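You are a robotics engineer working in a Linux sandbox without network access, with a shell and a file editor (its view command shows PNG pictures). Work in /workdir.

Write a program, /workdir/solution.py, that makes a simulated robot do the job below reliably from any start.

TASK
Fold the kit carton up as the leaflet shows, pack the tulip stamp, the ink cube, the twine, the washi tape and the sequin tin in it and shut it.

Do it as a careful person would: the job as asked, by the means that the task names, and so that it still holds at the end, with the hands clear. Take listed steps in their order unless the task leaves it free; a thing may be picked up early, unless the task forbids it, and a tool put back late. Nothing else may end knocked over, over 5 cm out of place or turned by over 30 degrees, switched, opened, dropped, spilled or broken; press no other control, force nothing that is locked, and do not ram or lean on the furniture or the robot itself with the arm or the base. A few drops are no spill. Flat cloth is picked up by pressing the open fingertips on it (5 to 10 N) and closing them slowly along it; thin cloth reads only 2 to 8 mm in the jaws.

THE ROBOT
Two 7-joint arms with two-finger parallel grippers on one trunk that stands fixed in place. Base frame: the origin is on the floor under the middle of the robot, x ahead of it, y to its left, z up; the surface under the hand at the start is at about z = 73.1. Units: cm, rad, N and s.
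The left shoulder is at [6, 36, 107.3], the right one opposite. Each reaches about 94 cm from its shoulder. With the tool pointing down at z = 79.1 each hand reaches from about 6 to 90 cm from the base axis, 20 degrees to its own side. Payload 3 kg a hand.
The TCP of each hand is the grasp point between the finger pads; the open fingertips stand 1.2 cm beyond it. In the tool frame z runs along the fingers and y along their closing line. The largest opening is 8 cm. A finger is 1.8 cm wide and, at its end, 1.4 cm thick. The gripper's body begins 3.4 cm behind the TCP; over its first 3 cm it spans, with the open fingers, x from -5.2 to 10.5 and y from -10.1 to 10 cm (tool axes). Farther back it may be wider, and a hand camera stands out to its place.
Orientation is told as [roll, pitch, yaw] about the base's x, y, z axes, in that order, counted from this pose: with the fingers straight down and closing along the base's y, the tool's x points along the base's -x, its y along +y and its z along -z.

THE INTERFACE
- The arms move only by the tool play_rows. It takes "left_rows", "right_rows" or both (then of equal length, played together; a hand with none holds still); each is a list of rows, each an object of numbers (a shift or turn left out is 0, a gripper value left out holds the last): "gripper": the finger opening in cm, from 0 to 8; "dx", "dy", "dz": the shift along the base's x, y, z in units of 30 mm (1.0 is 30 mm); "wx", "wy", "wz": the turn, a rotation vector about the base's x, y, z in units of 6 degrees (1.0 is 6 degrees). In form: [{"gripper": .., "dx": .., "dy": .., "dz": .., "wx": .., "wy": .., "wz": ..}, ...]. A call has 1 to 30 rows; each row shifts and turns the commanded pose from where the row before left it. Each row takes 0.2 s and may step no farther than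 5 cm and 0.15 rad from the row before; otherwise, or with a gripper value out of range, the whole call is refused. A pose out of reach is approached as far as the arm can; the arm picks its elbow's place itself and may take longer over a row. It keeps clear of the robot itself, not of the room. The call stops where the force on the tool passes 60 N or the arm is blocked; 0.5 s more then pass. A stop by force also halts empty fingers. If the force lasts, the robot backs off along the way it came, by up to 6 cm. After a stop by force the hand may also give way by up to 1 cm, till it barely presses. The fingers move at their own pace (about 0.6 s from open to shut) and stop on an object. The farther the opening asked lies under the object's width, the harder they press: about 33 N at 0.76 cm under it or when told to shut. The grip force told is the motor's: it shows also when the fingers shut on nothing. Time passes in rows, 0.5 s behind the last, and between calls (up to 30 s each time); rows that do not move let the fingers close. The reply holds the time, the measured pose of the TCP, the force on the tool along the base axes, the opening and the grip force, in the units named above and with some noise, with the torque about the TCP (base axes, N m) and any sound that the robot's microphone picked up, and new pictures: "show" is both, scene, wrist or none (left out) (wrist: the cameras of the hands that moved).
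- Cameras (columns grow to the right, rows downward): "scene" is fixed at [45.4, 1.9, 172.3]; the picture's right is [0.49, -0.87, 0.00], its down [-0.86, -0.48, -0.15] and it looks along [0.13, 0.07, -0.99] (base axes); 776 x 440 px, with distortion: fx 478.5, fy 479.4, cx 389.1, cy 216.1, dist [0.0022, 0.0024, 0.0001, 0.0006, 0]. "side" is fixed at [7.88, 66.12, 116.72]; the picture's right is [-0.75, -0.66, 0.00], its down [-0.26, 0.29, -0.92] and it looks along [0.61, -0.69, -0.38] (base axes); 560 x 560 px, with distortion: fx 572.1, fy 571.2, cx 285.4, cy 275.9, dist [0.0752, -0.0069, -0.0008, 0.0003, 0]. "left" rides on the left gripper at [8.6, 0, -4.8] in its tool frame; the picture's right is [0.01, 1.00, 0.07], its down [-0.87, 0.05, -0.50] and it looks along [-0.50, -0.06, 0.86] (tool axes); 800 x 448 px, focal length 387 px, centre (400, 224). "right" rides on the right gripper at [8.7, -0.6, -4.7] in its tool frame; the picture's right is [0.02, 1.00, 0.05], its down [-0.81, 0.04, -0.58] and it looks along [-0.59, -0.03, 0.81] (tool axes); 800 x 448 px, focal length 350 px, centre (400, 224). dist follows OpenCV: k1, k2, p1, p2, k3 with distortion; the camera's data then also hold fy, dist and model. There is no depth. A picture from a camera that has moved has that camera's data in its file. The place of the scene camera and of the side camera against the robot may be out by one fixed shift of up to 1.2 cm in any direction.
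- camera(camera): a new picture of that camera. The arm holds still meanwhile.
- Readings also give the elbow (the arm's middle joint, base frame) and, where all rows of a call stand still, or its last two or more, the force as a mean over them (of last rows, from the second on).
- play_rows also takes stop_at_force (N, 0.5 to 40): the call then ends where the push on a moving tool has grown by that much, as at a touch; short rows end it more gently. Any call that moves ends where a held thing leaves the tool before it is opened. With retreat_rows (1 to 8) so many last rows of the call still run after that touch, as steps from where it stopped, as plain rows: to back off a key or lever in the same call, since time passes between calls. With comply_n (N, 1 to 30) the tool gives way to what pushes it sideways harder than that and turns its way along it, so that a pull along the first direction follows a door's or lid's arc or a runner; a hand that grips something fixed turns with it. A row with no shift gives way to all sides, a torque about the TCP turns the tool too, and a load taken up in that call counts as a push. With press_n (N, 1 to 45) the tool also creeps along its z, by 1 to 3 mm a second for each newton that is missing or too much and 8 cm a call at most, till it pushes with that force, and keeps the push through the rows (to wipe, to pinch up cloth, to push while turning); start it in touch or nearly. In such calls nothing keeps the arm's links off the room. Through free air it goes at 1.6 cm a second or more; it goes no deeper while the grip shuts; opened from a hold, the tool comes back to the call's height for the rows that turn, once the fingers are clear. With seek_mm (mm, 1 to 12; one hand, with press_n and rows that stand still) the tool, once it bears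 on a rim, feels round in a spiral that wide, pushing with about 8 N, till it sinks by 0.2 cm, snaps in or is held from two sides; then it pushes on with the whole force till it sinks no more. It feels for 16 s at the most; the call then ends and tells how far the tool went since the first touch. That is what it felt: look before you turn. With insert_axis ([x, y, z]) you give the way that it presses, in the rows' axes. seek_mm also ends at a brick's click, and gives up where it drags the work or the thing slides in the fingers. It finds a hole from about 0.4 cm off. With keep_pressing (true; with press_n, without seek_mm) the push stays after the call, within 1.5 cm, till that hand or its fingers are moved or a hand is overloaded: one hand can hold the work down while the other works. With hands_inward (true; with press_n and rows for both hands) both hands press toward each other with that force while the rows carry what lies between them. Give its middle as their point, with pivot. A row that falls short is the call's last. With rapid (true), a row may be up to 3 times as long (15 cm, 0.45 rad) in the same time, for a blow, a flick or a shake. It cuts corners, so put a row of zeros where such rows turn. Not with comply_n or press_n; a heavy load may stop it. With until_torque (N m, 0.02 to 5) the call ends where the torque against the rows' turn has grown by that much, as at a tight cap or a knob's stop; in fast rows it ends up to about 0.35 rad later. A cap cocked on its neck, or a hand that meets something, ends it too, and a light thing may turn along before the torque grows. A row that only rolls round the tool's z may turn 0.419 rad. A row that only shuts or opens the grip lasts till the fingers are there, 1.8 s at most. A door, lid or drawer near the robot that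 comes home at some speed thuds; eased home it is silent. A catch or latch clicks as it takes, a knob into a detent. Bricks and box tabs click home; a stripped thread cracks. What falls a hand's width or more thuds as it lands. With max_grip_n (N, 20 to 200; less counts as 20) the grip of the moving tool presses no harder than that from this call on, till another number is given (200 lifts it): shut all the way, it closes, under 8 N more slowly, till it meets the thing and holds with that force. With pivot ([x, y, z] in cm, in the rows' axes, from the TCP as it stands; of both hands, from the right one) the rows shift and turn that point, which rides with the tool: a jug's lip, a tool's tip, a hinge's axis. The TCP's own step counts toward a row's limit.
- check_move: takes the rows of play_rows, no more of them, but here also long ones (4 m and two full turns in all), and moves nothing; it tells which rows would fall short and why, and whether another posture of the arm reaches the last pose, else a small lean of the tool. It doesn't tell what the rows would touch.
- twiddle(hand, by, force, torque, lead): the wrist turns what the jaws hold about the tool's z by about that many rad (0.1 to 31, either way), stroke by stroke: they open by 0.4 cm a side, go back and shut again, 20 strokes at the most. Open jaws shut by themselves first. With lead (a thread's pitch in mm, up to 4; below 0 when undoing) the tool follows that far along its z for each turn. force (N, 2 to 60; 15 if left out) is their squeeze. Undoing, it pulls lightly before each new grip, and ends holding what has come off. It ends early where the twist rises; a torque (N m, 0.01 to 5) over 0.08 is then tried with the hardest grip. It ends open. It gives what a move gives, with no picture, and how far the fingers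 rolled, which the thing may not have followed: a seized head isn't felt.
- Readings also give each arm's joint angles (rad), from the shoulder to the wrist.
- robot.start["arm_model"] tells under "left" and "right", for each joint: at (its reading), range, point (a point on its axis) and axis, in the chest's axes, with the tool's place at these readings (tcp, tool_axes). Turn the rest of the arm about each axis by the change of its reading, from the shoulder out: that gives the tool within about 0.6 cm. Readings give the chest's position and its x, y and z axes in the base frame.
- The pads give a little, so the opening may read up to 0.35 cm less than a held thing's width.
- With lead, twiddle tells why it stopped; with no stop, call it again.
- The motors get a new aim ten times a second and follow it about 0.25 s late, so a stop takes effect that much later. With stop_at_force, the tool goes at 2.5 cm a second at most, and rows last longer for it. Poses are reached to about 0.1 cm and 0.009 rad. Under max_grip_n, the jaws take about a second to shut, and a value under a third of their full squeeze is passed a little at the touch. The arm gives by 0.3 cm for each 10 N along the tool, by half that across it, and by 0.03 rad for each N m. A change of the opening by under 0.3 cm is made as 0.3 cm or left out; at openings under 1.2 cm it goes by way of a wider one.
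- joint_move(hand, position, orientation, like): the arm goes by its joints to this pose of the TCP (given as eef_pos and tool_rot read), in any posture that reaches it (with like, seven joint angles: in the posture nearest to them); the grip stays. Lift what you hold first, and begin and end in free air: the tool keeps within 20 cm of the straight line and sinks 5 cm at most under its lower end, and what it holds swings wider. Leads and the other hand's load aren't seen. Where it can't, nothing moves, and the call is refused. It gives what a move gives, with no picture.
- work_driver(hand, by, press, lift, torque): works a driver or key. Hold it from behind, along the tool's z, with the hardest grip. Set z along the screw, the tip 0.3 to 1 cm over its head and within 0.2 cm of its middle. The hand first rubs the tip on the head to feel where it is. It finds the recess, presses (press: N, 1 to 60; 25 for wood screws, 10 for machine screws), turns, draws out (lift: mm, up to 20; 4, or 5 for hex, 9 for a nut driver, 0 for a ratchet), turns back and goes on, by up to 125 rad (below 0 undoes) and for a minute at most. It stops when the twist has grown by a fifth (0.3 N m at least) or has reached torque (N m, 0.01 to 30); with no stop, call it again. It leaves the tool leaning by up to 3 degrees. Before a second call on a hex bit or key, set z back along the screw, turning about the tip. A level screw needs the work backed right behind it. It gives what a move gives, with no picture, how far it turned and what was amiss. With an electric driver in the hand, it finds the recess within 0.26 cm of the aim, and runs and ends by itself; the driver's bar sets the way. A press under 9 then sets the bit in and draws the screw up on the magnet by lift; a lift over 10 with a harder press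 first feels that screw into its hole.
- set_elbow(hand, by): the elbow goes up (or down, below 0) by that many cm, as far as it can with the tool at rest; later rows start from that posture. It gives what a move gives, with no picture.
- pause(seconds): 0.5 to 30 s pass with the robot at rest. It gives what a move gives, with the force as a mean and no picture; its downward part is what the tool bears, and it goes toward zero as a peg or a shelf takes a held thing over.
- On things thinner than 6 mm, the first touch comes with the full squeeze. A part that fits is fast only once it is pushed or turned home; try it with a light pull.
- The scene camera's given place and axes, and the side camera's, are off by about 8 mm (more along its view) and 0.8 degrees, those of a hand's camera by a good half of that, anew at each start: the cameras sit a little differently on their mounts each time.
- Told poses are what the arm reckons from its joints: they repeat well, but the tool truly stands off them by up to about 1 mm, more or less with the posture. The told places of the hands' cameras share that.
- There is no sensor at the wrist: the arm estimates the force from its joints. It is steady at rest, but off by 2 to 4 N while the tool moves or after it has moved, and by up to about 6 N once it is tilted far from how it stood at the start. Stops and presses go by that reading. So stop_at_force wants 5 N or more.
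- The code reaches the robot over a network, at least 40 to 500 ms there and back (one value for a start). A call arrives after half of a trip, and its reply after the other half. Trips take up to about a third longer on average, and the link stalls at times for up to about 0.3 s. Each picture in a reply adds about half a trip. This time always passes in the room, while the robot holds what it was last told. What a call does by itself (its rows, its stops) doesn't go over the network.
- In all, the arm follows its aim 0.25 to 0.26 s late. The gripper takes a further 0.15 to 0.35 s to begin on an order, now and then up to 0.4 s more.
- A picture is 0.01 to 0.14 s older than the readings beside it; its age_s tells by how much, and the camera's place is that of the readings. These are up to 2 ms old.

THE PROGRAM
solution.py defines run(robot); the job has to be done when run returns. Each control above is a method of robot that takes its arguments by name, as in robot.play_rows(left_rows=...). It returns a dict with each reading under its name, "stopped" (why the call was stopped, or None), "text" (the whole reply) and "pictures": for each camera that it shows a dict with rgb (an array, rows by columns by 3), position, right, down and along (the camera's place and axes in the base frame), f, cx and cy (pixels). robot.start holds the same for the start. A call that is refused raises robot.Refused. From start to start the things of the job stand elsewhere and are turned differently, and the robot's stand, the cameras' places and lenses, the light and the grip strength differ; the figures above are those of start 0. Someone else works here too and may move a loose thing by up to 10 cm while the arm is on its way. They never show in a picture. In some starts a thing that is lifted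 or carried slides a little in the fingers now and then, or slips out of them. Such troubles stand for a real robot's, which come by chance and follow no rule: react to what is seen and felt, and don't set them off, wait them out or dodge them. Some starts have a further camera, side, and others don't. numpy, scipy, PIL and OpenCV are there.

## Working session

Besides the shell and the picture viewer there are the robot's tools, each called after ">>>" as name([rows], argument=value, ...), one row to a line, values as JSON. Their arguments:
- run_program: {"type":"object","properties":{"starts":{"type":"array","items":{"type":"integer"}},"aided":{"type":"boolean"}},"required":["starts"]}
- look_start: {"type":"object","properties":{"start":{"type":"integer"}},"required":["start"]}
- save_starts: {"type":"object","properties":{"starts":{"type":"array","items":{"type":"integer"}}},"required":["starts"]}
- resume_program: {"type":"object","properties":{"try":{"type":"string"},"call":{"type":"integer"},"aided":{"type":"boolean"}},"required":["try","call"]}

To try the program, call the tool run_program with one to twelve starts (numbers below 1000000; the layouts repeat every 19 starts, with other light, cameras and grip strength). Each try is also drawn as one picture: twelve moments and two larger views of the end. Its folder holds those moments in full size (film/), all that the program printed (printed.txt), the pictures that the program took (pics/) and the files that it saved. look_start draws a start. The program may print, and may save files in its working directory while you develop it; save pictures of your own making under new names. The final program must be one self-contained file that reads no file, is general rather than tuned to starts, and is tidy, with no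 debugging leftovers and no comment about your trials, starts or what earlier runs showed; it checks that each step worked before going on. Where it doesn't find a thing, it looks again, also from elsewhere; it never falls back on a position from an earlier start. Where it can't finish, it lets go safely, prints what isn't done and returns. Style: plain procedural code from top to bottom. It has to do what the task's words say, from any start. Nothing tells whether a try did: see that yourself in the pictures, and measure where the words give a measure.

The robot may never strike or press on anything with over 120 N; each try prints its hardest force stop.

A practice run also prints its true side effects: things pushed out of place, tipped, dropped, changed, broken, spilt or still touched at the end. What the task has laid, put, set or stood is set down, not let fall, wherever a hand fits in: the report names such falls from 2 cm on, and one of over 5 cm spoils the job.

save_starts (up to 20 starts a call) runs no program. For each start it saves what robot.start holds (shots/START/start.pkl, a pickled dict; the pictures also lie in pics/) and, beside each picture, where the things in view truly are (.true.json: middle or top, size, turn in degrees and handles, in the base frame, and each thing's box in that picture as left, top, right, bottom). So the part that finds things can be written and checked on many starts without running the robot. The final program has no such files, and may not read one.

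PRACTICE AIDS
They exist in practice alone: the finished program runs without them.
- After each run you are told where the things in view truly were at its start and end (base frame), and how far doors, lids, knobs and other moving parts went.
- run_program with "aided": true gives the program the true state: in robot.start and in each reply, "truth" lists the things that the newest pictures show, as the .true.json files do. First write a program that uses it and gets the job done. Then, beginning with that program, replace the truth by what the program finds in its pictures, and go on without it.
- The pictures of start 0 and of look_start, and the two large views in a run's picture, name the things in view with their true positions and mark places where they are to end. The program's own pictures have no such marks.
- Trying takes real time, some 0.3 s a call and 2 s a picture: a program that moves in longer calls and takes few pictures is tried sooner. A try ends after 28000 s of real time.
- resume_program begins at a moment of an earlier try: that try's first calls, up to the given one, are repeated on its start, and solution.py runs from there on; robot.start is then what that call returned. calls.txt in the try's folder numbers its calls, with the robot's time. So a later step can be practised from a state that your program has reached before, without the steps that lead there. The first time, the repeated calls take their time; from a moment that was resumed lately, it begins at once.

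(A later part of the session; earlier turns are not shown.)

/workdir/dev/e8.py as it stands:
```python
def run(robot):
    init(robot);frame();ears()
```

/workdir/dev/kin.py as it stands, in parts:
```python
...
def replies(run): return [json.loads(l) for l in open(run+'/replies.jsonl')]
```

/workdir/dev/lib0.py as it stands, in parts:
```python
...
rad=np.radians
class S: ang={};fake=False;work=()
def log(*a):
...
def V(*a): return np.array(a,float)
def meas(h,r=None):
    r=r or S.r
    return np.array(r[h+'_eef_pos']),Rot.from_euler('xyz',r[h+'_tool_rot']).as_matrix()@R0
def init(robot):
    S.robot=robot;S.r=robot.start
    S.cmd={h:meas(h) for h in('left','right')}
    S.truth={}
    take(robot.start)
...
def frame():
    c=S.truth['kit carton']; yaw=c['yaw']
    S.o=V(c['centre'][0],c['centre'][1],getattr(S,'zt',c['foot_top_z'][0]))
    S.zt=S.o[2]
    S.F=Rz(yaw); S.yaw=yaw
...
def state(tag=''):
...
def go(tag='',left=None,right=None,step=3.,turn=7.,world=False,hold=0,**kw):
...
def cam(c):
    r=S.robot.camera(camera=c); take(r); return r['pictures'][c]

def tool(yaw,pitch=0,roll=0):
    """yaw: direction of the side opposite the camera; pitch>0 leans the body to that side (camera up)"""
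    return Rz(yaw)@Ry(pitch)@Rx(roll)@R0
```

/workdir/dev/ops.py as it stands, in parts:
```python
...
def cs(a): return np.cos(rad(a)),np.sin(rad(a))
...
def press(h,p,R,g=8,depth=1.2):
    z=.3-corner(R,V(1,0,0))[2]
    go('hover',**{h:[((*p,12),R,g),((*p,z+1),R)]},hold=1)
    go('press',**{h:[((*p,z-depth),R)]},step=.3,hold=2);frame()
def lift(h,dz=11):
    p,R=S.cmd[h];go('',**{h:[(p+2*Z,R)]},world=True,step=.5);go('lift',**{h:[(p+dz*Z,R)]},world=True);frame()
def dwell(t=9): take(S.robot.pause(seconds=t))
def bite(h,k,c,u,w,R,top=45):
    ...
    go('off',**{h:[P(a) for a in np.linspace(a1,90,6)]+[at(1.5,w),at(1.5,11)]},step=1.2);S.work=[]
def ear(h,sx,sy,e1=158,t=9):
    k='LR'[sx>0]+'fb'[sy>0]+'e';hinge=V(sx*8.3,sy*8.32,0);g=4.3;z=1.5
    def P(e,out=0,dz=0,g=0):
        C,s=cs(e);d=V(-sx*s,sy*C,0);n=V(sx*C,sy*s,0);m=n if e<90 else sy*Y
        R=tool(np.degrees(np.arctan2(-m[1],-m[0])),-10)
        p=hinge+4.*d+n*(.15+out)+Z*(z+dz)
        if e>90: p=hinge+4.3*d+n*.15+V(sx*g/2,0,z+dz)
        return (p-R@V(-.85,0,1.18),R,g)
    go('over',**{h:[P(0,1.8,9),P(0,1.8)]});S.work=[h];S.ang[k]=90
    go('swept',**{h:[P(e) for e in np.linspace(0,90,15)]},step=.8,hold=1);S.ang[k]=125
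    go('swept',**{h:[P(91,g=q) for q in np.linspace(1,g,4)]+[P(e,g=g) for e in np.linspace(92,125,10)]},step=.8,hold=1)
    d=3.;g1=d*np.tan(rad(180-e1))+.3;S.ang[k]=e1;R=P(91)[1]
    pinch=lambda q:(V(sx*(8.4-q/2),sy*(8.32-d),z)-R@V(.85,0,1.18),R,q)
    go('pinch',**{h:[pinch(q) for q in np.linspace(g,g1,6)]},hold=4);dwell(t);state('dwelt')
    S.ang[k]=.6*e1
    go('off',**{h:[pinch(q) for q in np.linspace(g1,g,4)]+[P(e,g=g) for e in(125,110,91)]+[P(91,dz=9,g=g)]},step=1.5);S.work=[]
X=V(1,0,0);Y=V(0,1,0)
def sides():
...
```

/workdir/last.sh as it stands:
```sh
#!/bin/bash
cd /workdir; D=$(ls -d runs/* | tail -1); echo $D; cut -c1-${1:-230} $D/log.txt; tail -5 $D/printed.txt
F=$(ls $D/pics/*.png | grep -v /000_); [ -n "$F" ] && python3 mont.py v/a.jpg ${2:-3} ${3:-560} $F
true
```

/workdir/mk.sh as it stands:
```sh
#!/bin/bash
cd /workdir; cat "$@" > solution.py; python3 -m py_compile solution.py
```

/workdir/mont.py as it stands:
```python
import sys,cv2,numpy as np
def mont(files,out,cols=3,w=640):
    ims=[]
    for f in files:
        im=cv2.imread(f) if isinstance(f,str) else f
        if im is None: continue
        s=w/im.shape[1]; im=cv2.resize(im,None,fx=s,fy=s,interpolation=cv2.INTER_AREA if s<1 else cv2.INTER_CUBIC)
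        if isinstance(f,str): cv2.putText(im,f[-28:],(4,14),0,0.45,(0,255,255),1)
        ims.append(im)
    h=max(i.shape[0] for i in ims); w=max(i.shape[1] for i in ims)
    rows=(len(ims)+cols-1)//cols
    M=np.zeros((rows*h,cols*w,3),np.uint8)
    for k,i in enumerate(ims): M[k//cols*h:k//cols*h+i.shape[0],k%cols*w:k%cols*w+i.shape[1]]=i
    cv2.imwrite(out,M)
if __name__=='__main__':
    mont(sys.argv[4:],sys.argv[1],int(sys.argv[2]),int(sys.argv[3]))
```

```bash
cd /workdir && ./last.sh 150 2 560 | grep -v '^over\|^hover'
```

```text
runs/020_start13
lift t107 n3 R[11.17,-6.89,12.61] F[-2,0,-1] g0.0 C[-0.3,0.1,0.1] y0 t0 Ls=81 Rs=82 Rfe=-1 Lbe=-1 Rbe=-1
press t112 n5 R[11.36,-7.01,12.71] F[0,0,-1] g0.0 C[0.8,-0.1,0.1] y0 t0 Rs=82 Rfe=-1 Lbe=-1 Rbe=-1
swept t121 n7 R[4.34,-9.57,2.5] F[0,-2,0] g0.0 C[0.0,0.0,0.1] y0 t0 Rs=82 Rfe=90 Lbe=-1
swept t124 n8 R[7.34,-8.17,2.49] F[2,-25,1] g4.31 C[0.9,0.8,0.1] y3 t0 Rs=81 Rfe=96 Lbe=-1
pinch t125 n9 R[7.38,-7.8,2.54] F[-1,0,-1] g4.25 C[0.6,3.0,0.1] y3 t0 Rfe=76 Lbe=-1 Rbe=-1 STOP:stopped in row 2 (left hand): the force on the tool pa
dwelt t135 n10 R[7.46,-7.93,2.54] F[0,1,-1] g3.72 C[0.5,2.9,0.1] y3 t0 Rs=84 Rfe=75 Lbe=-1 Rbe=-1
off t139 n11 R[6.2,-9.51,11.49] F[-1,-1,-1] g4.28 C[1.7,3.6,0.1] y7 t0 Rfe=53 Lbe=-1 Rbe=-1
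swept t146 n13 R[-4.25,-9.66,2.57] F[-1,-1,-1] g0.0 C[0.7,4.7,0.1] y3 t0 Lfe=39 Lbe=-1 Rbe=-1
swept t151 n14 R[-6.78,-7.16,2.57] F[0,-2,-1] g4.25 C[0.7,4.7,0.1] y3 t0 Ls=81 Lfe=15 Lbe=-1 Rbe=-1
pinch t153 n15 R[-7.65,-4.86,2.88] F[1,0,0] g1.55 C[0.7,4.7,0.1] y3 t0 Ls=78 Lfe=12 Lbe=-1 Rbe=-1
dwelt t163 n16 R[-7.66,-4.86,2.88] F[1,0,-1] g1.55 C[0.7,4.7,0.1] y3 t0 Ls=78 Lfe=12 Lbe=-1 Rbe=-1
off t166 n17 R[-6.19,-9.62,11.55] F[1,0,-1] g4.28 C[0.7,4.7,0.1] y3 t0 Lfe=12 Lbe=-1 Rbe=-1
lift t170 n20 R[0.02,-18.09,14.06] F[-1,-1,-2] g8.0 C[0.6,4.6,0.1] y3 t0 Lfe=12 Lbe=-1 Rbe=-1
press t176 n23 L[-7.31,23.07,15.19] F[-1,-1,-1] g0.0 C[1.7,0.4,0.2] y3 t0 Ls=78 Rs=92 Lfe=12 Rfe=49 wt=1 STOP:stopped in row 6 (right hand): the force
swept t182 n25 L[-3.55,10.54,3.81] F[-1,2,0] g0.0 C[0.6,0.0,0.1] y-3 t0 Ls=84 Lfe=12 Rfe=50 Lbe=80 Rbe=-1 wt=1
swept t185 n26 L[-6.13,7.98,3.78] F[0,2,1] g4.31 C[-0.6,-1.1,0.1] y6 t0 Ls=80 Lfe=12 Rfe=57 Lbe=85 Rbe=-1 wt=1
pinch t188 n27 L[-6.89,5.67,4.07] F[0,1,0] g1.52 C[-1.9,-2.3,0.1] y15 t0 Ls=79 Lfe=12 Rfe=63 Lbe=94 Rbe=-1 wt=1
dwelt t197 n28 L[-6.89,5.67,4.07] F[0,0,1] g1.52 C[-1.9,-2.3,0.1] y15 t0 Ls=79 Lfe=12 Rfe=63 Lbe=94 Rbe=-1 wt=1
off t201 n29 L[-5.5,10.42,12.72] F[1,1,0] g4.25 C[-1.9,-2.3,0.1] y15 t0 Ls=79 Lfe=12 Rfe=63 Lbe=54 Rbe=-1 wt=1
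swept t209 n31 L[5.05,10.47,3.75] F[0,1,1] g0.0 C[-1.9,-2.3,0.1] y15 t0 Ls=79 Rs=92 Lfe=12 Rfe=63 Rbe=-1 wt=1
swept t212 n32 L[7.56,7.93,3.67] F[0,1,1] g4.28 C[-2.3,-2.6,0.1] y17 t0 Ls=79 Rs=92 Lfe=12 Rfe=63 Rbe=1 wt=1
pinch t215 n33 L[8.38,5.64,4.06] F[-1,1,1] g1.46 C[-2.6,-2.9,0.1] y20 t0 Ls=79 Rs=92 Lfe=12 Rfe=64 Rbe=1 wt=1
dwelt t224 n34 L[8.38,5.64,4.06] F[-1,0,1] g1.46 C[-2.6,-2.9,0.1] y20 t0 Ls=79 Rs=92 Lfe=12 Rfe=64 Rbe=1 wt=1
off t228 n35 L[6.86,10.4,12.77] F[0,1,1] g4.28 C[-2.6,-2.9,0.1] y20 t0 Ls=79 Rs=92 Lfe=12 Rfe=64 Rbe=1 wt=1
lift t234 n38 L[0.72,22.93,15.24] F[-1,0,0] g7.97 C[-2.8,-2.8,0.1] y20 t0 Ls=79 Rs=82 Lfe=12 Rfe=54 Rbe=1 wt=1
end t237 n39 L[12.07,23.05,15.25] F[-1,0,0] g7.97 C[0.0,0.0,0.1] y0 t0 Lfe=12 Rfe=54 Rbe=1 wt=1
```

```bash
cd /workdir && python3 - <<'E'
s=open('dev/ops.py').read()
s=s.replace("g=4.3;z=1.5","g=5.6;z=1.5").replace("np.linspace(g,g1,6)]","np.linspace(4.4,g1,6)]").replace("np.linspace(g1,g,4)]+","np.linspace(g1,4.4,4)]+")
open('dev/ops.py','w').write(s)
s=open('dev/lib0.py').read()
s=s.replace("            break\n","            if 'stop_at_force' not in kw: state(tag);cam('side');raise SystemError('stop')\n            break\n")
open('dev/lib0.py','w').write(s)
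E
./mk.sh dev/lib0.py dev/ops.py dev/e8.py
```

```text
(no output)
```

>>> resume_program(try="019_start13", call=33, aided=true)

```text
start 13: the program crashed; ended at 153 s after 15 calls; force stops 1, the hardest at 69 N; side effects: kit box back is still touched; kit box lid is still touched; kit box left side is still touched; kit box left front ear is still touched; picture: runs/021_start13/film.png
truly, at the start (base frame, cm): kit carton middle [57.2, -1.3, 73.4], turned -9.0 degrees; tulip stamp middle [81.4, 0.3, 74.3], turned 153.0 degrees; kit carton inside top [57.3, -1.1, 73.6], turned -9.0 degrees; ink cube middle [78.8, 13.1, 74.2], turned -39.0 degrees; twine middle [71.6, -18.4, 74.3], turned -81.0 degrees; washi tape middle [80.9, -32.5, 74.1], turned 16.0 degrees; sequin tin middle [77.4, -5.0, 74.2], turned -159.0 degrees; kit carton lid middle [60.6, 20.4, 73.4], turned to 0.0 degrees (shut 90.0, open 0.0); kit carton back wall middle [58.9, 9.8, 73.4], turned to -0.0 degrees (shut 90.0, open 0.0); kit carton left lid wing middle [51.0, 22.2, 73.4], turned to 0.0 degrees (shut 90.0, open 0.0); kit carton left back ear middle [48.4, 11.4, 73.4], turned to 0.0 degrees (shut 90.0, open 0.0); kit carton right lid wing middle [70.2, 19.3, 73.4], turned to 0.0 degrees (shut 90.0, open 0.0); kit carton lid flap middle [62.1, 30.5, 73.4], turned to 0.0 degrees (shut 90.0, open 0.0); kit carton right back ear middle [69.5, 8.2, 73.4], turned to 0.0 degrees (shut 90.0, open 0.0); kit carton inner wall middle [54.7, -18.0, 73.4], turned to 0.0 degrees (shut 90.0, open 0.0); kit carton wall top middle [55.1, -15.2, 73.4], turned to -0.0 degrees (shut 90.0, open 0.0)
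truly, at the end (base frame, cm): kit carton middle [58.1, -0.2, 73.4], turned -7.0 degrees; tulip stamp middle [81.4, 0.3, 74.3], turned 153.0 degrees; kit carton inside top [58.1, 0.0, 73.6], turned -7.0 degrees; ink cube middle [78.8, 13.1, 74.2], turned -39.0 degrees; twine middle [71.6, -18.4, 74.3], turned -81.0 degrees; washi tape middle [80.9, -32.5, 74.1], turned 16.0 degrees; sequin tin middle [77.4, -5.0, 74.2], turned -159.0 degrees; kit carton left front ear middle [51.5, -6.0, 76.0], turned to 125.7 degrees (shut 90.0, open 0.0); kit carton lid middle [60.8, 21.6, 73.4], turned to 0.0 degrees (shut 90.0, open 0.0); kit carton back wall middle [59.5, 11.0, 73.4], turned to -0.0 degrees (shut 90.0, open 0.0); kit carton left side middle [49.9, 0.8, 76.0], turned to 89.0 degrees (shut 90.0, open 0.0); kit carton front wall middle [56.7, -11.3, 73.5], turned to 0.3 degrees (shut 90.0, open 0.0); kit carton right lid wing middle [70.4, 20.7, 73.5], turned to 0.3 degrees (shut 90.0, open 0.0); kit carton wall top middle [56.3, -14.2, 73.5], turned to -0.4 degrees (shut 90.0, open 0.0); kit carton right back ear middle [68.5, 9.8, 75.8], turned to -0.0 degrees (shut 90.0, open 0.0); kit carton left lid wing middle [51.2, 23.1, 73.5], turned to 0.3 degrees (shut 90.0, open 0.0)
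truly, parts that move: kit carton lid turns from 90 (shut) to 0 (open) degrees: 0 at the start, 0 to 0.1 on the way, 0 at the end; kit carton back wall turns from 90 (shut) to 0 (open) degrees: -0 at the start, -0.1 to -0 on the way, -0 at the end; kit carton left lid wing turns from 90 (shut) to 0 (open) degrees: 0 at the start, 0 to 0.3 on the way, 0.3 at the end; kit carton left back ear turns from 90 (shut) to 0 (open) degrees: 0 at the start, -1 to 0 on the way, -1 at the end; kit carton right lid wing turns from 90 (shut) to 0 (open) degrees: 0 at the start, 0 to 0.3 on the way, 0.3 at the end; kit carton lid flap turns from 90 (shut) to 0 (open) degrees: 0 at the start, 0 to 0 on the way, 0 at the end; kit carton right back ear turns from 90 (shut) to 0 (open) degrees: 0 at the start, -1.1 to 0 on the way, -0 at the end; kit carton inner wall turns from 90 (shut) to 0 (open) degrees: 0 at the start, -0.2 to 0 on the way, -0.2 at the end
Traceback (most recent call last):
  File "solution.py", line 171, in run
    init(robot);frame();ears()
                        ~~~~^^
  File "solution.py", line 163, in ears
    for s in(1,-1): ear('right',s,-1)
                    ~~~^^^^^^^^^^^^^^
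  File "solution.py", line 149, in ear
    go('pinch',**{h:[pinch(q) for q in np.linspace(4.4,g1,6)]},hold=4);dwell(t);state('dwelt')
    ~~^^^^^^^^^^^^^^^^^^^^^^^^^^^^^^^^^^^^^^^^^^^^^^^^^^^^^^^^^^^^^^^^
  File "solution.py", line 76, in go
    if 'stop_at_force' not in kw: state(tag);cam('side');raise SystemError('stop')
                                                         ^^^^^^^^^^^^^^^^^^^^^^^^^
SystemError: stop
```

```bash
cd /workdir && ./last.sh 130 2 560 | grep -v '^over\|^hover\|^dwelt'
```

```text
runs/021_start13
lift t107 n3 R[11.17,-6.89,12.61] F[-2,0,-1] g0.0 C[-0.3,0.1,0.1] y0 t0 Ls=81 Rs=82 Rfe=-1 Lbe=-1 Rbe=-1
press t112 n5 R[11.36,-7.01,12.71] F[0,0,-1] g0.0 C[0.8,-0.1,0.1] y0 t0 Rs=82 Rfe=-1 Lbe=-1 Rbe=-1
swept t121 n7 R[4.34,-9.57,2.5] F[0,-2,0] g0.0 C[0.0,0.0,0.1] y0 t0 Rs=82 Rfe=90 Lbe=-1
swept t124 n8 R[7.57,-7.05,2.56] F[-1,-3,-1] g5.64 C[0.0,0.0,0.1] y0 t0 Rs=77 Rfe=124 Lbe=-1
pinch t127 n9 R[7.71,-4.74,2.8] F[-1,-1,0] g1.49 C[0.0,-0.1,0.1] y0 t0 Rs=88 Rfe=167 Lbe=-1 Rbe=-1
off t140 n11 R[6.92,-9.51,11.5] F[-1,0,-1] g5.64 C[0.6,-0.4,0.1] y1 t0 Rs=69 Rfe=85 Lbe=-1 fw=1
swept t148 n13 R[-4.21,-9.64,2.46] F[-1,-2,-2] g0.0 C[0.6,-0.3,0.1] y1 t0 Ls=84 Lfe=100 Lbe=-1 fw=1
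swept t152 n14 R[-7.51,-7.97,2.47] F[-2,-26,3] g5.64 C[-0.6,0.8,0.1] y-3 t0 Ls=58 Lfe=102 fw=1
pinch t153 n15 R[-6.75,-6.23,2.64] F[1,1,-1] g3.32 C[-0.2,1.3,0.1] y2 t0 Ls=89 Lfe=126 STOP:stopped in row 3 (left hand): the forc
    ~~^^^^^^^^^^^^^^^^^^^^^^^^^^^^^^^^^^^^^^^^^^^^^^^^^^^^^^^^^^^^^^^^
  File "solution.py", line 76, in go
    if 'stop_at_force' not in kw: state(tag);cam('side');raise SystemError('stop')
                                                         ^^^^^^^^^^^^^^^^^^^^^^^^^
SystemError: stop
```

```bash
cd /workdir && python3 - <<'E'
s=open('dev/ops.py').read()
a=s.index("def ear(");b=s.index("X=V(1,0,0)")
s=s[:a]+'''def ear(h,sx,sy,e1=152,t=9):
    k='LR'[sx>0]+'fb'[sy>0]+'e';hinge=V(sx*8.3,sy*8.32,0);z=1.5
    def P(e,out=0,dz=0):
        C,s=cs(e);d=V(-sx*s,sy*C,0);n=V(sx*C,sy*s,0);m,l=(n,d) if e<90 else (sy*Y,-sx*X)
        R=tool(np.degrees(np.arctan2(-m[1],-m[0])),-10)
        return (hinge+3.9*d+n*(.15+out)+Z*(z+dz)-4*l-R@V(-.85+1.7*(e>90)*0,0,1.18),R,8)
    go('over',**{h:[P(0,1.8,9),P(0,1.8)]});S.work=[h];S.ang[k]=130
    go('swept',**{h:[P(e) for e in np.linspace(0,133,20)]},step=.8,hold=1)
    d=2.7;g1=d*np.tan(rad(180-e1))+.3;S.ang[k]=e1;p,R,_=P(133)
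    q=V(sx*(8.4-g1/2),p[1],p[2])
    go('pinch',**{h:[(p+(q-p)*f,R,8+(g1-8)*f) for f in np.linspace(.1,1,10)]},hold=4);dwell(t);state('dwelt')
    S.ang[k]=.6*e1
    go('off',**{h:[(p,R,3)]+[P(e) for e in(133,120,105,90,80)]+[P(80,dz=9)]},step=1.5);S.work=[]
'''+s[b:]
open('dev/ops.py','w').write(s)
s=open('dev/lib0.py').read()
s=s.replace("raise SystemError('stop')","raise Stop()").replace("class S:","class Stop(Exception): pass\ndef run(robot):\n    try: init(robot);frame();main(robot)\n    except Stop: pass\nclass S:")
open('dev/lib0.py','w').write(s)
E
echo "def main(robot): ears()" > dev/e8.py; ./mk.sh dev/lib0.py dev/ops.py dev/e8.py
```

```text
(no output)
```

>>> resume_program(try="019_start13", call=33, aided=true)

```text
start 13: the program ran to its end; ended at 178 s after 22 calls; force stops 1, the hardest at 60 N; side effects: kit box front is still touched; picture: runs/022_start13/film.png
truly, at the start (base frame, cm): kit carton middle [57.2, -1.3, 73.4], turned -9.0 degrees; tulip stamp middle [81.4, 0.3, 74.3], turned 153.0 degrees; kit carton inside top [57.3, -1.1, 73.6], turned -9.0 degrees; ink cube middle [78.8, 13.1, 74.2], turned -39.0 degrees; twine middle [71.6, -18.4, 74.3], turned -81.0 degrees; washi tape middle [80.9, -32.5, 74.1], turned 16.0 degrees; sequin tin middle [77.4, -5.0, 74.2], turned -159.0 degrees; kit carton lid middle [60.6, 20.4, 73.4], turned to 0.0 degrees (shut 90.0, open 0.0); kit carton back wall middle [58.9, 9.8, 73.4], turned to -0.0 degrees (shut 90.0, open 0.0); kit carton left lid wing middle [51.0, 22.2, 73.4], turned to 0.0 degrees (shut 90.0, open 0.0); kit carton left back ear middle [48.4, 11.4, 73.4], turned to 0.0 degrees (shut 90.0, open 0.0); kit carton right lid wing middle [70.2,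 19.3, 73.4], turned to 0.0 degrees (shut 90.0, open 0.0); kit carton lid flap middle [62.1, 30.5, 73.4], turned to 0.0 degrees (shut 90.0, open 0.0); kit carton right back ear middle [69.5, 8.2, 73.4], turned to 0.0 degrees (shut 90.0, open 0.0); kit carton inner wall middle [54.7, -18.0, 73.4], turned to 0.0 degrees (shut 90.0, open 0.0); kit carton wall top middle [55.1, -15.2, 73.4], turned to -0.0 degrees (shut 90.0, open 0.0)
truly, at the end (base frame, cm): kit carton middle [57.6, -1.2, 73.4], turned -8.0 degrees; tulip stamp middle [81.4, 0.3, 74.3], turned 153.0 degrees; kit carton inside top [57.6, -1.1, 73.6], turned -8.0 degrees; ink cube middle [78.8, 13.1, 74.2], turned -39.0 degrees; twine middle [71.6, -18.4, 74.3], turned -81.0 degrees; washi tape middle [80.9, -32.5, 74.1], turned 16.0 degrees; sequin tin middle [77.4, -5.0, 74.2], turned -159.0 degrees; kit carton front wall middle [55.9, -12.3, 73.4], turned to -0.0 degrees (shut 90.0, open 0.0); kit carton wall top middle [55.5, -15.2, 73.4], turned to 0.4 degrees (shut 90.0, open 0.0); kit carton left back ear middle [50.5, 11.1, 75.9], turned to -1.0 degrees (shut 90.0, open 0.0); kit carton inner wall middle [55.1, -18.0, 73.5], turned to -0.0 degrees (shut 90.0, open 0.0); kit carton right front ear middle [62.2, -10.4, 76.6], turned to 89.1 degrees (shut 90.0, open 0.0); kit carton left side middle [49.0, 0.0, 75.9], turned to 77.3 degrees (shut 90.0, open 0.0); kit carton back wall middle [59.2, 9.9, 73.4], turned to -0.0 degrees (shut 90.0, open 0.0); kit carton left lid wing middle [51.3, 22.2, 73.4], turned to 0.2 degrees (shut 90.0, open 0.0); kit carton right side middle [66.2, -2.5, 75.9], turned to 76.3 degrees (shut 90.0, open 0.0)
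truly, parts that move: kit carton lid turns from 90 (shut) to 0 (open) degrees: 0 at the start, 0 to 0.1 on the way, 0 at the end; kit carton back wall turns from 90 (shut) to 0 (open) degrees: -0 at the start, -0.1 to -0 on the way, -0 at the end; kit carton left lid wing turns from 90 (shut) to 0 (open) degrees: 0 at the start, 0 to 0.2 on the way, 0.2 at the end; kit carton left back ear turns from 90 (shut) to 0 (open) degrees: 0 at the start, -1 to 0 on the way, -1 at the end; kit carton right lid wing turns from 90 (shut) to 0 (open) degrees: 0 at the start, 0 to 0.2 on the way, 0.2 at the end; kit carton lid flap turns from 90 (shut) to 0 (open) degrees: 0 at the start, 0 to 0.1 on the way, 0.1 at the end; kit carton right back ear turns from 90 (shut) to 0 (open) degrees: 0 at the start, -1.1 to 0 on the way, -1.1 at the end; kit carton inner wall turns from 90 (shut) to 0 (open) degrees: 0 at the start, 0 to 0 on the way, -0 at the end
```

```bash
cd /workdir && ./last.sh 130 2 560 | grep -v '^over\|^hover\|^dwelt'
```

```text
runs/022_start13
lift t107 n3 R[11.17,-6.89,12.61] F[-2,0,-1] g0.0 C[-0.3,0.1,0.1] y0 t0 Ls=81 Rs=82 Rfe=-1 Lbe=-1 Rbe=-1
press t112 n5 R[11.36,-7.01,12.71] F[0,0,-1] g0.0 C[0.8,-0.1,0.1] y0 t0 Rs=82 Rfe=-1 Lbe=-1 Rbe=-1
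swept t122 n7 R[9.47,-6.81,2.54] F[-3,-1,-1] g8.0 C[0.0,0.0,0.1] y0 t0 Rs=77 Rfe=133 Lbe=-1 Rbe=-1
pinch t125 n8 R[7.64,-6.82,2.48] F[1,-1,0] g1.74 C[0.0,0.0,0.1] y0 t0 Rs=88 Rfe=152 Lbe=-1
off t138 n10 R[8.72,-9.45,11.53] F[-1,-1,0] g8.0 C[0.1,0.0,0.1] y0 t0 Rs=76 Rfe=89 Lbe=-1 Rbe=-1
swept t148 n12 R[-9.26,-6.77,2.43] F[0,-2,-1] g8.0 C[0.1,0.0,0.1] y0 t0 Ls=76 Lfe=134 Lbe=-1 Rbe=-1
pinch t151 n13 R[-7.48,-6.81,2.51] F[-2,-1,0] g1.77 C[0.1,0.0,0.1] y0 t0 Ls=86 Lfe=153 Lbe=-1
off t164 n15 R[-8.54,-9.52,11.43] F[-1,-1,-2] g8.0 C[0.1,0.0,0.1] y0 t0 Ls=77 Lfe=89 Lbe=-1 Rbe=-1
lift t168 n18 R[0.08,-17.94,13.91] F[0,0,0] g8.0 C[-0.7,0.1,0.1] y0 t0 Rfe=89 Lbe=-1 Rbe=-1
press t175 n21 L[-8.47,22.09,12.63] F[0,0,0] g0.0 C[0.2,0.1,0.1] y1 t0 Ls=77 Rs=76 Lfe=89 Rfe=89 Lbe=-1
```

```bash
cd /workdir && tail -2 runs/022_start13/log.txt; python3 -c "
import sys;sys.path.insert(0,'dev')
from kin import *
for r in replies('runs/022_start13')[-2:]: print({k:v for k,v in r.items() if k.startswith('right') and 'joint' not in k},r['stopped'])
"
```

```text
press t175 n21 L[-8.47,22.09,12.63] F[0,0,0] g0.0 C[0.2,0.1,0.1] y1 t0 Ls=77 Rs=76 Lfe=89 Rfe=89 Lbe=-1
over t178 n22 L[-11.8,8.34,1.33] F[1,0,1] g7.94 C[0.0,0.0,0.1] y0 t0 Ls=77 Lfe=89 Rfe=89 Lbe=-1 STOP:stopped in row 8 (left hand): the force on the tool passed its limit at 60 N (th
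{'right_eef_pos': [55.75, -13.1, 75.02], 'right_tool_rot': [-0.001, -0.353, 1.419], 'right_contact_force': [-3.8, -1.9, 26.8], 'right_mean force': [-3.78, -1.89, 26.99], 'right_moment': [-0.17, 0.27, 0.11], 'right_finger_gap': 7.97, 'right_grasp_force': 0.1, 'right_elbow': [31.31, -33.3, 127.81]} None
{'right_eef_pos': [55.76, -13.1, 75.07], 'right_tool_rot': [0.0, -0.354, 1.417], 'right_contact_force': [0.0, -0.8, 0.9], 'right_moment': [-0.02, -0.09, 0.11], 'right_finger_gap': 7.97, 'right_grasp_force': 0.2, 'right_elbow': [31.21, -33.4, 127.89]} stopped in row 8 (left hand): the force on the tool passed its limit at 60 N (the readings are from after the stop); the commanded pose is now the measured one
```

View /workdir/v/a.jpg

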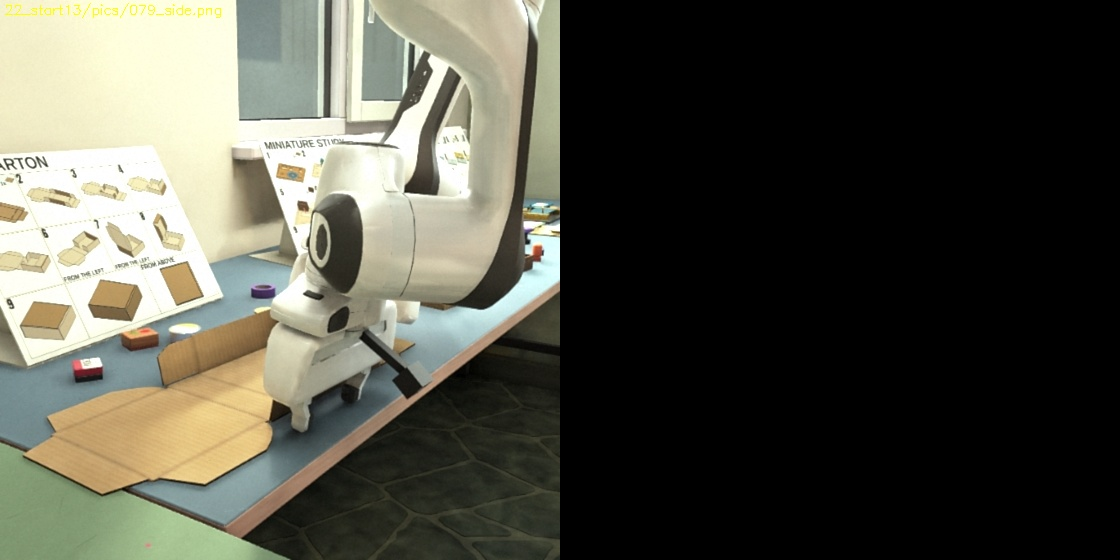

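```bash
cd /workdir && python3 - <<'E'
s=open('dev/ops.py').read()
s=s.replace("go('lift',**{h:[(p+dz*Z,R)]},world=True);frame()","go('lift',**{h:[(p+dz*Z,R)]},world=True);frame()\n    if np.linalg.norm(meas(h)[0]-S.cmd[h][0])>.4: S.cmd[h]=meas(h)")
s+='''
def chain(f,t,r):
    p=V(0,-8.68,.15)
    for a,l in((f,5.1),(f+t,.66),(f+2*t,r)): p=p+l*V(0,-cs(a)[0],cs(a)[1])
    return p+.15*V(0,-cs(a)[1],-cs(a)[0])
def front():
    S.show=['right'];R=tool(0,15);h='right'
    press('left',(-.4,11.5),tool(0,5))
    bite(h,'iw',(0,-14.1),-Y,5.2,tool(0,5),top=50)
    low=R@V(-.85,0,1.18);S.work=[h]
    def outer(p,g): return (p+Y*g/2-low,R,g)
    def inner(p,g): return (p-Y*g/2-low,R,g)
    go('',right=[outer(V(0,-21,6),5),outer(V(0,-21,1.5),5)],hold=1)
    go('fork',right=[outer(V(0,-21,.5),5)]+[outer(chain(3+47*l,8+12*l,4.86)-Z*(1.1+2.4*l),5) for l in np.linspace(0,1,14)],step=.7,hold=1)
    S.ang.update(fw=90,wt=10,iw=10)
    go('up',right=[outer(chain(f,12,1.3)+.2*Y,5) for f in np.linspace(58,92,8)],step=.5,hold=1);dwell();state('dwelt');cam('side')
    S.ang.update(fw=90,wt=45,iw=45)
    go('over',right=[outer(chain(90,t,min(3.6,1.3+(t-12)*.15)),5) for t in np.linspace(12,45,12)],step=.5,hold=1)
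    dwell();state('dwelt');cam('side');S.ang.update(fw=54,wt=27,iw=27)
    go('rest',right=[outer(chain(90-36*l,45-18*l,3.6),5) for l in np.linspace(0,1.2,8)]+[outer(V(0,-12,12),6),inner(V(0,-14,12),6)],step=1)
    S.ang.update(fw=90,wt=45,iw=45)
    go('again',right=[inner(chain(90-36*l,45-18*l,4.2)-1.4*Y,6) for l in np.linspace(1.3,0,14)],step=.7,hold=1)
    S.ang.update(wt=60,iw=60)
    go('down',right=[inner(chain(90,t,2.9),6) for t in np.linspace(45,60,6)],hold=1)
    go('catch',right=[inner(chain(90,60,2.9),g) for g in np.linspace(6,3.5,16)],hold=1);cam('side')
    for t0 in(60,70,80):
        S.ang.update(wt=t0+10,iw=t0+10)
        go(f'tuck{t0+10}',right=[inner(chain(90,t,2.9),chain(90,t,2.9)[1]+8.9+.2*(t>85)) for t in np.linspace(t0,t0+10,8)],hold=2)
    go('pinch',right=[(V(0,-8.35,2.3)-low,R,.5)],hold=4)
    go('open',right=[(V(0,-8.35,2.3)-low,R,4)],hold=3)
    go('off',right=[(V(0,-8.35,12)-low,R,4),(V(0,-20,12)-low,R,4)]);S.work=[]
    lift('left');cam('side')
'''
open('dev/ops.py','w').write(s)
E
echo "def main(robot): sides();ears();front()" > dev/e8.py; ./mk.sh dev/lib0.py dev/ops.py dev/e8.py; python3 dev/fake.py 13 | tail -22
```

```text
pinch card(0.3, 'lbody', 'Ls')
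swept card(0.3, 'lbody', 'Rs')
pinch card(0.3, 'lbody', 'Rs')
press card(0.0, 'lbody', 'Lbe')
over card(0.0, 'lbody', 'Lbe')
pre0.3 card(0.0, 'lbody', 'Lbe')
b1 card(0.0, 'lbody', 'Lbe')
b2 card(0.0, 'lbody', 'Lbe')
off card(0.0, 'lbody', 'Lbe')
fork arms(1.2, 'body2', 'body') card(0.0, 'lbody', 'Lbe')
up arms(-0.1, 'body2', 'body') card(-0.3, 'rbbox', 'iw')
over arms(-1.5, 'body2', 'fing') card(0.0, 'lbody', 'Lbe')
rest arms(-0.8, 'body2', 'fing') card(0.0, 'lbody', 'Lbe')
again arms(-0.2, 'body2', 'body') card(0.0, 'lbody', 'Lbe')
down arms(-0.3, 'body2', 'body') card(0.0, 'lbody', 'Lbe')
catch arms(-1.3, 'body2', 'body') card(0.0, 'lbody', 'Lbe')
tuck70 arms(-1.3, 'body2', 'body') card(0.0, 'lbody', 'Lbe')
tuck80 arms(-1.0, 'body2', 'body') card(0.0, 'lbody', 'Lbe')
tuck90 arms(-0.6, 'body2', 'body') card(0.0, 'lbody', 'Lbe')
pinch arms(-0.3, 'body2', 'body') card(0.0, 'lbody', 'Lbe')
open arms(-0.3, 'body2', 'body') card(0.0, 'lbody', 'Lbe')
off card(0.0, 'lbody', 'Lbe')
```

```bash
cd /workdir && python3 - <<'E'
s=open('dev/ops.py').read()
a=s.index("    go('',right=[outer(V(0,-21,6)");b=s.index("    S.ang.update(wt=60")
s=s[:a]+'''    go('',right=[outer(V(0,-20.2,6),3),outer(V(0,-20.2,2),3)],hold=1)
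    go('fork',right=[outer(V(0,-20.2,1.1),3)]+[outer(chain(3+47*l,8+12*l,4.86)-Z*(.9+2.6*l),3) for l in np.linspace(0,1,14)],step=.7,hold=1)
    S.ang.update(fw=90,wt=10,iw=10)
    go('up',right=[outer(chain(f,12,1.3)+.1*Y,3) for f in np.linspace(58,90,8)],step=.5,hold=1);dwell();state('dwelt');cam('side')
    S.ang.update(fw=54)
    go('rest',right=[outer(chain(f,12,1.3),3) for f in np.linspace(90,48,6)]+[outer(V(0,-14,12),3),inner(V(0,-18,12),6)],step=1)
    lift('left',6);press('left',(-.4,19),tool(0,5))
    S.ang.update(fw=90,wt=45,iw=45)
    go('again',right=[inner(chain(f,t,4.)-1.4*Y,6) for f,t in[*np.linspace((45,10),(88,25),12),*np.linspace((90,27),(90,45),8)]],step=.7,hold=1)
'''+s[b:]
s=s.replace("R=tool(0,15);h=","R=tool(0,0);h=").replace("(-.4,11.5)","(-.2,12.3)").replace("low=R@V(-.85,0,1.18);S.work","low=R@V(0,0,1.18);S.work")
open('dev/ops.py','w').write(s)
E
./mk.sh dev/lib0.py dev/ops.py dev/e8.py; python3 dev/fake.py 13 | tail -22 | grep -v "^[a-z0-9.]* card(0.[012], 'lbody'"; echo "def main(robot): ears();front()" > dev/e8.py; ./mk.sh dev/lib0.py dev/ops.py dev/e8.py
```

```text
over arms(1.7, 'fore2', 'l5')
fold arms(1.1, 'fore2', 'l5')
fold card(0.1, 'lbbox', 'Rbe')
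swept card(0.3, 'rbody', 'Rs')
pinch card(0.3, 'rbody', 'Rs')
swept card(0.3, 'rbody', 'Ls')
pinch card(0.3, 'rbody', 'Ls')
swept card(0.3, 'lbody', 'Ls')
pinch card(0.3, 'lbody', 'Ls')
swept card(0.3, 'lbody', 'Rs')
pinch card(0.3, 'lbody', 'Rs')
up arms(0.3, 'body2', 'body') card(0.1, 'lbody', 'Rbe')
rest arms(0.3, 'body2', 'body') card(0.1, 'lbody', 'Rbe')
```

```bash
cd /workdir && sed -i 's/(-.2,12.3)/(-.2,12.8)/' dev/ops.py; ./mk.sh dev/lib0.py dev/ops.py dev/e8.py
```

```text
(no output)
```

>>> resume_program(try="019_start13", call=33, aided=true)

```text
start 13: the program ran to its end; ended at 324 s after 68 calls; force stops 0; side effects: none; picture: runs/023_start13/film.png
truly, at the start (base frame, cm): kit carton middle [57.2, -1.3, 73.4], turned -9.0 degrees; tulip stamp middle [81.4, 0.3, 74.3], turned 153.0 degrees; kit carton inside top [57.3, -1.1, 73.6], turned -9.0 degrees; ink cube middle [78.8, 13.1, 74.2], turned -39.0 degrees; twine middle [71.6, -18.4, 74.3], turned -81.0 degrees; washi tape middle [80.9, -32.5, 74.1], turned 16.0 degrees; sequin tin middle [77.4, -5.0, 74.2], turned -159.0 degrees; kit carton lid middle [60.6, 20.4, 73.4], turned to 0.0 degrees (shut 90.0, open 0.0); kit carton back wall middle [58.9, 9.8, 73.4], turned to -0.0 degrees (shut 90.0, open 0.0); kit carton left lid wing middle [51.0, 22.2, 73.4], turned to 0.0 degrees (shut 90.0, open 0.0); kit carton left back ear middle [48.4, 11.4, 73.4], turned to 0.0 degrees (shut 90.0, open 0.0); kit carton right lid wing middle [70.2, 19.3, 73.4], turned to 0.0 degrees (shut 90.0, open 0.0); kit carton lid flap middle [62.1, 30.5, 73.4], turned to 0.0 degrees (shut 90.0, open 0.0); kit carton right back ear middle [69.5, 8.2, 73.4], turned to 0.0 degrees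 (shut 90.0, open 0.0); kit carton inner wall middle [54.7, -18.0, 73.4], turned to 0.0 degrees (shut 90.0, open 0.0); kit carton wall top middle [55.1, -15.2, 73.4], turned to -0.0 degrees (shut 90.0, open 0.0)
truly, at the end (base frame, cm): kit carton middle [57.6, -1.2, 73.4], turned -9.0 degrees; tulip stamp middle [81.4, 0.3, 74.3], turned 153.0 degrees; kit carton inside top [57.6, -1.1, 73.6], turned -9.0 degrees; ink cube middle [78.8, 13.1, 74.2], turned -39.0 degrees; twine middle [71.6, -18.4, 74.3], turned -81.0 degrees; washi tape middle [80.9, -32.5, 74.1], turned 16.0 degrees; sequin tin middle [77.4, -5.0, 74.2], turned -159.0 degrees; kit carton lid middle [60.9, 20.4, 73.4], turned to 0.0 degrees (shut 90.0, open 0.0); kit carton inner wall middle [55.0, -18.0, 73.9], turned to 2.1 degrees (shut 90.0, open 0.0); kit carton back wall middle [59.3, 9.9, 73.4], turned to -0.0 degrees (shut 90.0, open 0.0); kit carton wall top middle [55.5, -15.2, 73.5], turned to 7.2 degrees (shut 90.0, open 0.0); kit carton left back ear middle [53.0, 7.9, 76.6], turned to 90.2 degrees (shut 90.0, open 0.0); kit carton left lid wing middle [51.4, 22.2, 73.4], turned to 0.1 degrees (shut 90.0, open 0.0); kit carton right back ear middle [64.7, 6.0, 76.5], turned to 92.3 degrees (shut 90.0, open 0.0); kit carton right lid wing middle [70.5, 19.3, 73.4], turned to 0.1 degrees (shut 90.0, open 0.0); kit carton front wall middle [55.9, -12.3, 73.4], turned to -0.0 degrees (shut 90.0, open 0.0)
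truly, parts that move: kit carton lid turns from 90 (shut) to 0 (open) degrees: 0 at the start, 0 to 0 on the way, 0 at the end; kit carton back wall turns from 90 (shut) to 0 (open) degrees: -0 at the start, -0.1 to -0 on the way, -0 at the end; kit carton left lid wing turns from 90 (shut) to 0 (open) degrees: 0 at the start, 0 to 0.1 on the way, 0.1 at the end; kit carton left back ear turns from 90 (shut) to 0 (open) degrees: 0 at the start, -1 to 153.2 on the way, 90.2 at the end; kit carton right lid wing turns from 90 (shut) to 0 (open) degrees: 0 at the start, 0 to 0.1 on the way, 0.1 at the end; kit carton lid flap turns from 90 (shut) to 0 (open) degrees: 0 at the start, 0 to 0 on the way, 0 at the end; kit carton right back ear turns from 90 (shut) to 0 (open) degrees: 0 at the start, -1.1 to 153.3 on the way, 92.3 at the end; kit carton inner wall turns from 90 (shut) to 0 (open) degrees: 0 at the start, 0 to 15.7 on the way, 2.1 at the end
```

```bash
cd /workdir && ./last.sh 200 3 560 | grep -v '^over\|^hover\|^dwelt\|^swept\|^lift' | tail -n +7
```

```text
press t175 n21 L[-8.05,21.92,14.04] F[-1,0,-1] g0.0 C[0.2,0.1,0.1] y1 t0 Ls=75 Rs=76 Lfe=90 Rfe=92 Lbe=-1
pinch t185 n24 L[-7.58,6.76,2.5] F[-1,2,0] g1.74 C[0.0,0.0,0.1] y-1 t0 Ls=86 Rs=76 Lfe=90 Rfe=92 Lbe=153
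off t198 n26 L[-8.74,9.5,11.45] F[-1,2,0] g7.97 C[0.0,0.0,0.1] y-1 t0 Ls=77 Rs=76 Lfe=90 Rfe=92 Lbe=90
pinch t212 n29 L[7.52,6.83,2.51] F[2,1,2] g1.58 C[0.0,0.0,0.1] y0 t0 Rs=90 Lfe=90 Rfe=92 Lbe=90 Rbe=153
off t225 n31 L[8.55,9.46,11.48] F[-1,2,-1] g8.0 C[0.0,0.0,0.1] y0 t0 Ls=77 Rs=78 Lfe=90 Rfe=92 Rbe=92
end t235 n35 L[-0.11,22.18,14.01] F[0,1,0] g8.0 C[0.0,0.0,0.1] y0 t0 Lfe=90
press t240 n38 R[-0.0,-22.03,13.96] F[0,0,-1] g0.0 C[0.4,-0.0,0.1] y0 t0 Ls=77 Rs=78 Lbe=90 Rbe=92
pre0.6 t246 n41 R[0.01,-20.56,1.32] F[-1,-12,3] g0.0 C[0.1,0.1,0.1] y0 t0 Lbe=90 Rbe=92
b1 t248 n42 R[0.03,-20.11,3.25] F[0,-10,-1] g0.0 C[0.2,0.2,0.1] y0 t0 Lfe=90 Lbe=90 Rbe=92 fw=4 wt=7 iw=7
b2 t254 n44 R[0.03,-19.05,4.7] F[-1,-10,2] g0.0 C[0.2,0.3,0.1] y1 t0 Lfe=90 Rfe=92 Lbe=90 Rbe=92 fw=2 wt=24 iw=16
off t257 n45 R[0.02,-21.72,12.14] F[-1,0,-2] g0.0 C[0.2,0.2,0.1] y1 t0 Ls=77 Lbe=90 Rbe=92 wt=7 iw=2
fork t264 n47 R[-0.04,-10.8,7.27] F[-1,-1,0] g3.01 C[0.2,0.1,0.1] y1 t0 Lfe=90 Rfe=92 Lbe=90 Rbe=92 wt=7 iw=2
up t268 n48 R[0.03,-6.97,8.31] F[-1,-14,0] g3.01 C[0.2,0.3,0.1] y1 t0 Lfe=90 Rfe=92 Lbe=90 Rbe=92 wt=7 iw=2
rest t283 n51 R[-0.1,-20.98,13.25] F[0,0,1] g6.01 C[0.3,0.2,0.1] y1 t0 Ls=77 Lbe=90 Rbe=92 wt=7 iw=2
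press t291 n55 R[0.27,-21.17,13.22] F[0,-1,0] g6.01 C[0.4,-0.0,0.1] y0 t0 Lbe=90 Rbe=92 wt=7 iw=2
again t300 n57 R[-0.06,-8.69,7.05] F[-2,0,-1] g6.01 C[0.0,0.0,0.1] y0 t0 Lfe=90 Rfe=92 wt=7 iw=2
down t302 n58 R[-0.05,-8.56,5.43] F[0,0,1] g6.01 C[0.0,0.0,0.1] y0 t0 Lfe=90 Rfe=92 wt=7 iw=2
catch t307 n59 R[-0.08,-7.33,5.46] F[-2,-1,0] g3.5 C[0.0,0.0,0.1] y0 t0 Lfe=90 Rfe=92 wt=7 iw=2
tuck70 t309 n61 R[-0.05,-7.55,4.58] F[-2,0,1] g2.91 C[0.0,0.0,0.1] y0 t0 Lfe=90 Rfe=92 wt=7 iw=2
tuck80 t312 n62 R[-0.14,-7.96,3.89] F[-2,0,0] g2.11 C[0.0,0.0,0.1] y0 t0 Lfe=90 Rfe=92 wt=7 iw=2
tuck90 t315 n63 R[-0.12,-8.57,3.57] F[-1,1,0] g1.21 C[0.0,0.0,0.1] y0 t0 Lfe=90 Rfe=92 wt=7 iw=2
pinch t316 n64 R[-0.13,-8.42,3.5] F[-1,0,1] g0.4 C[0.0,0.0,0.1] y0 t0 Lfe=90 Rfe=92 wt=7 iw=2
open t318 n65 R[-0.17,-8.44,3.54] F[-1,0,0] g4.0 C[0.0,0.0,0.1] y0 t0 Lfe=90 Rfe=92 wt=7 iw=2
off t321 n66 R[-0.08,-19.98,13.13] F[-2,-1,1] g4.0 C[0.0,0.0,0.1] y0 t0 Lbe=90 Rbe=92 wt=7 iw=2
```

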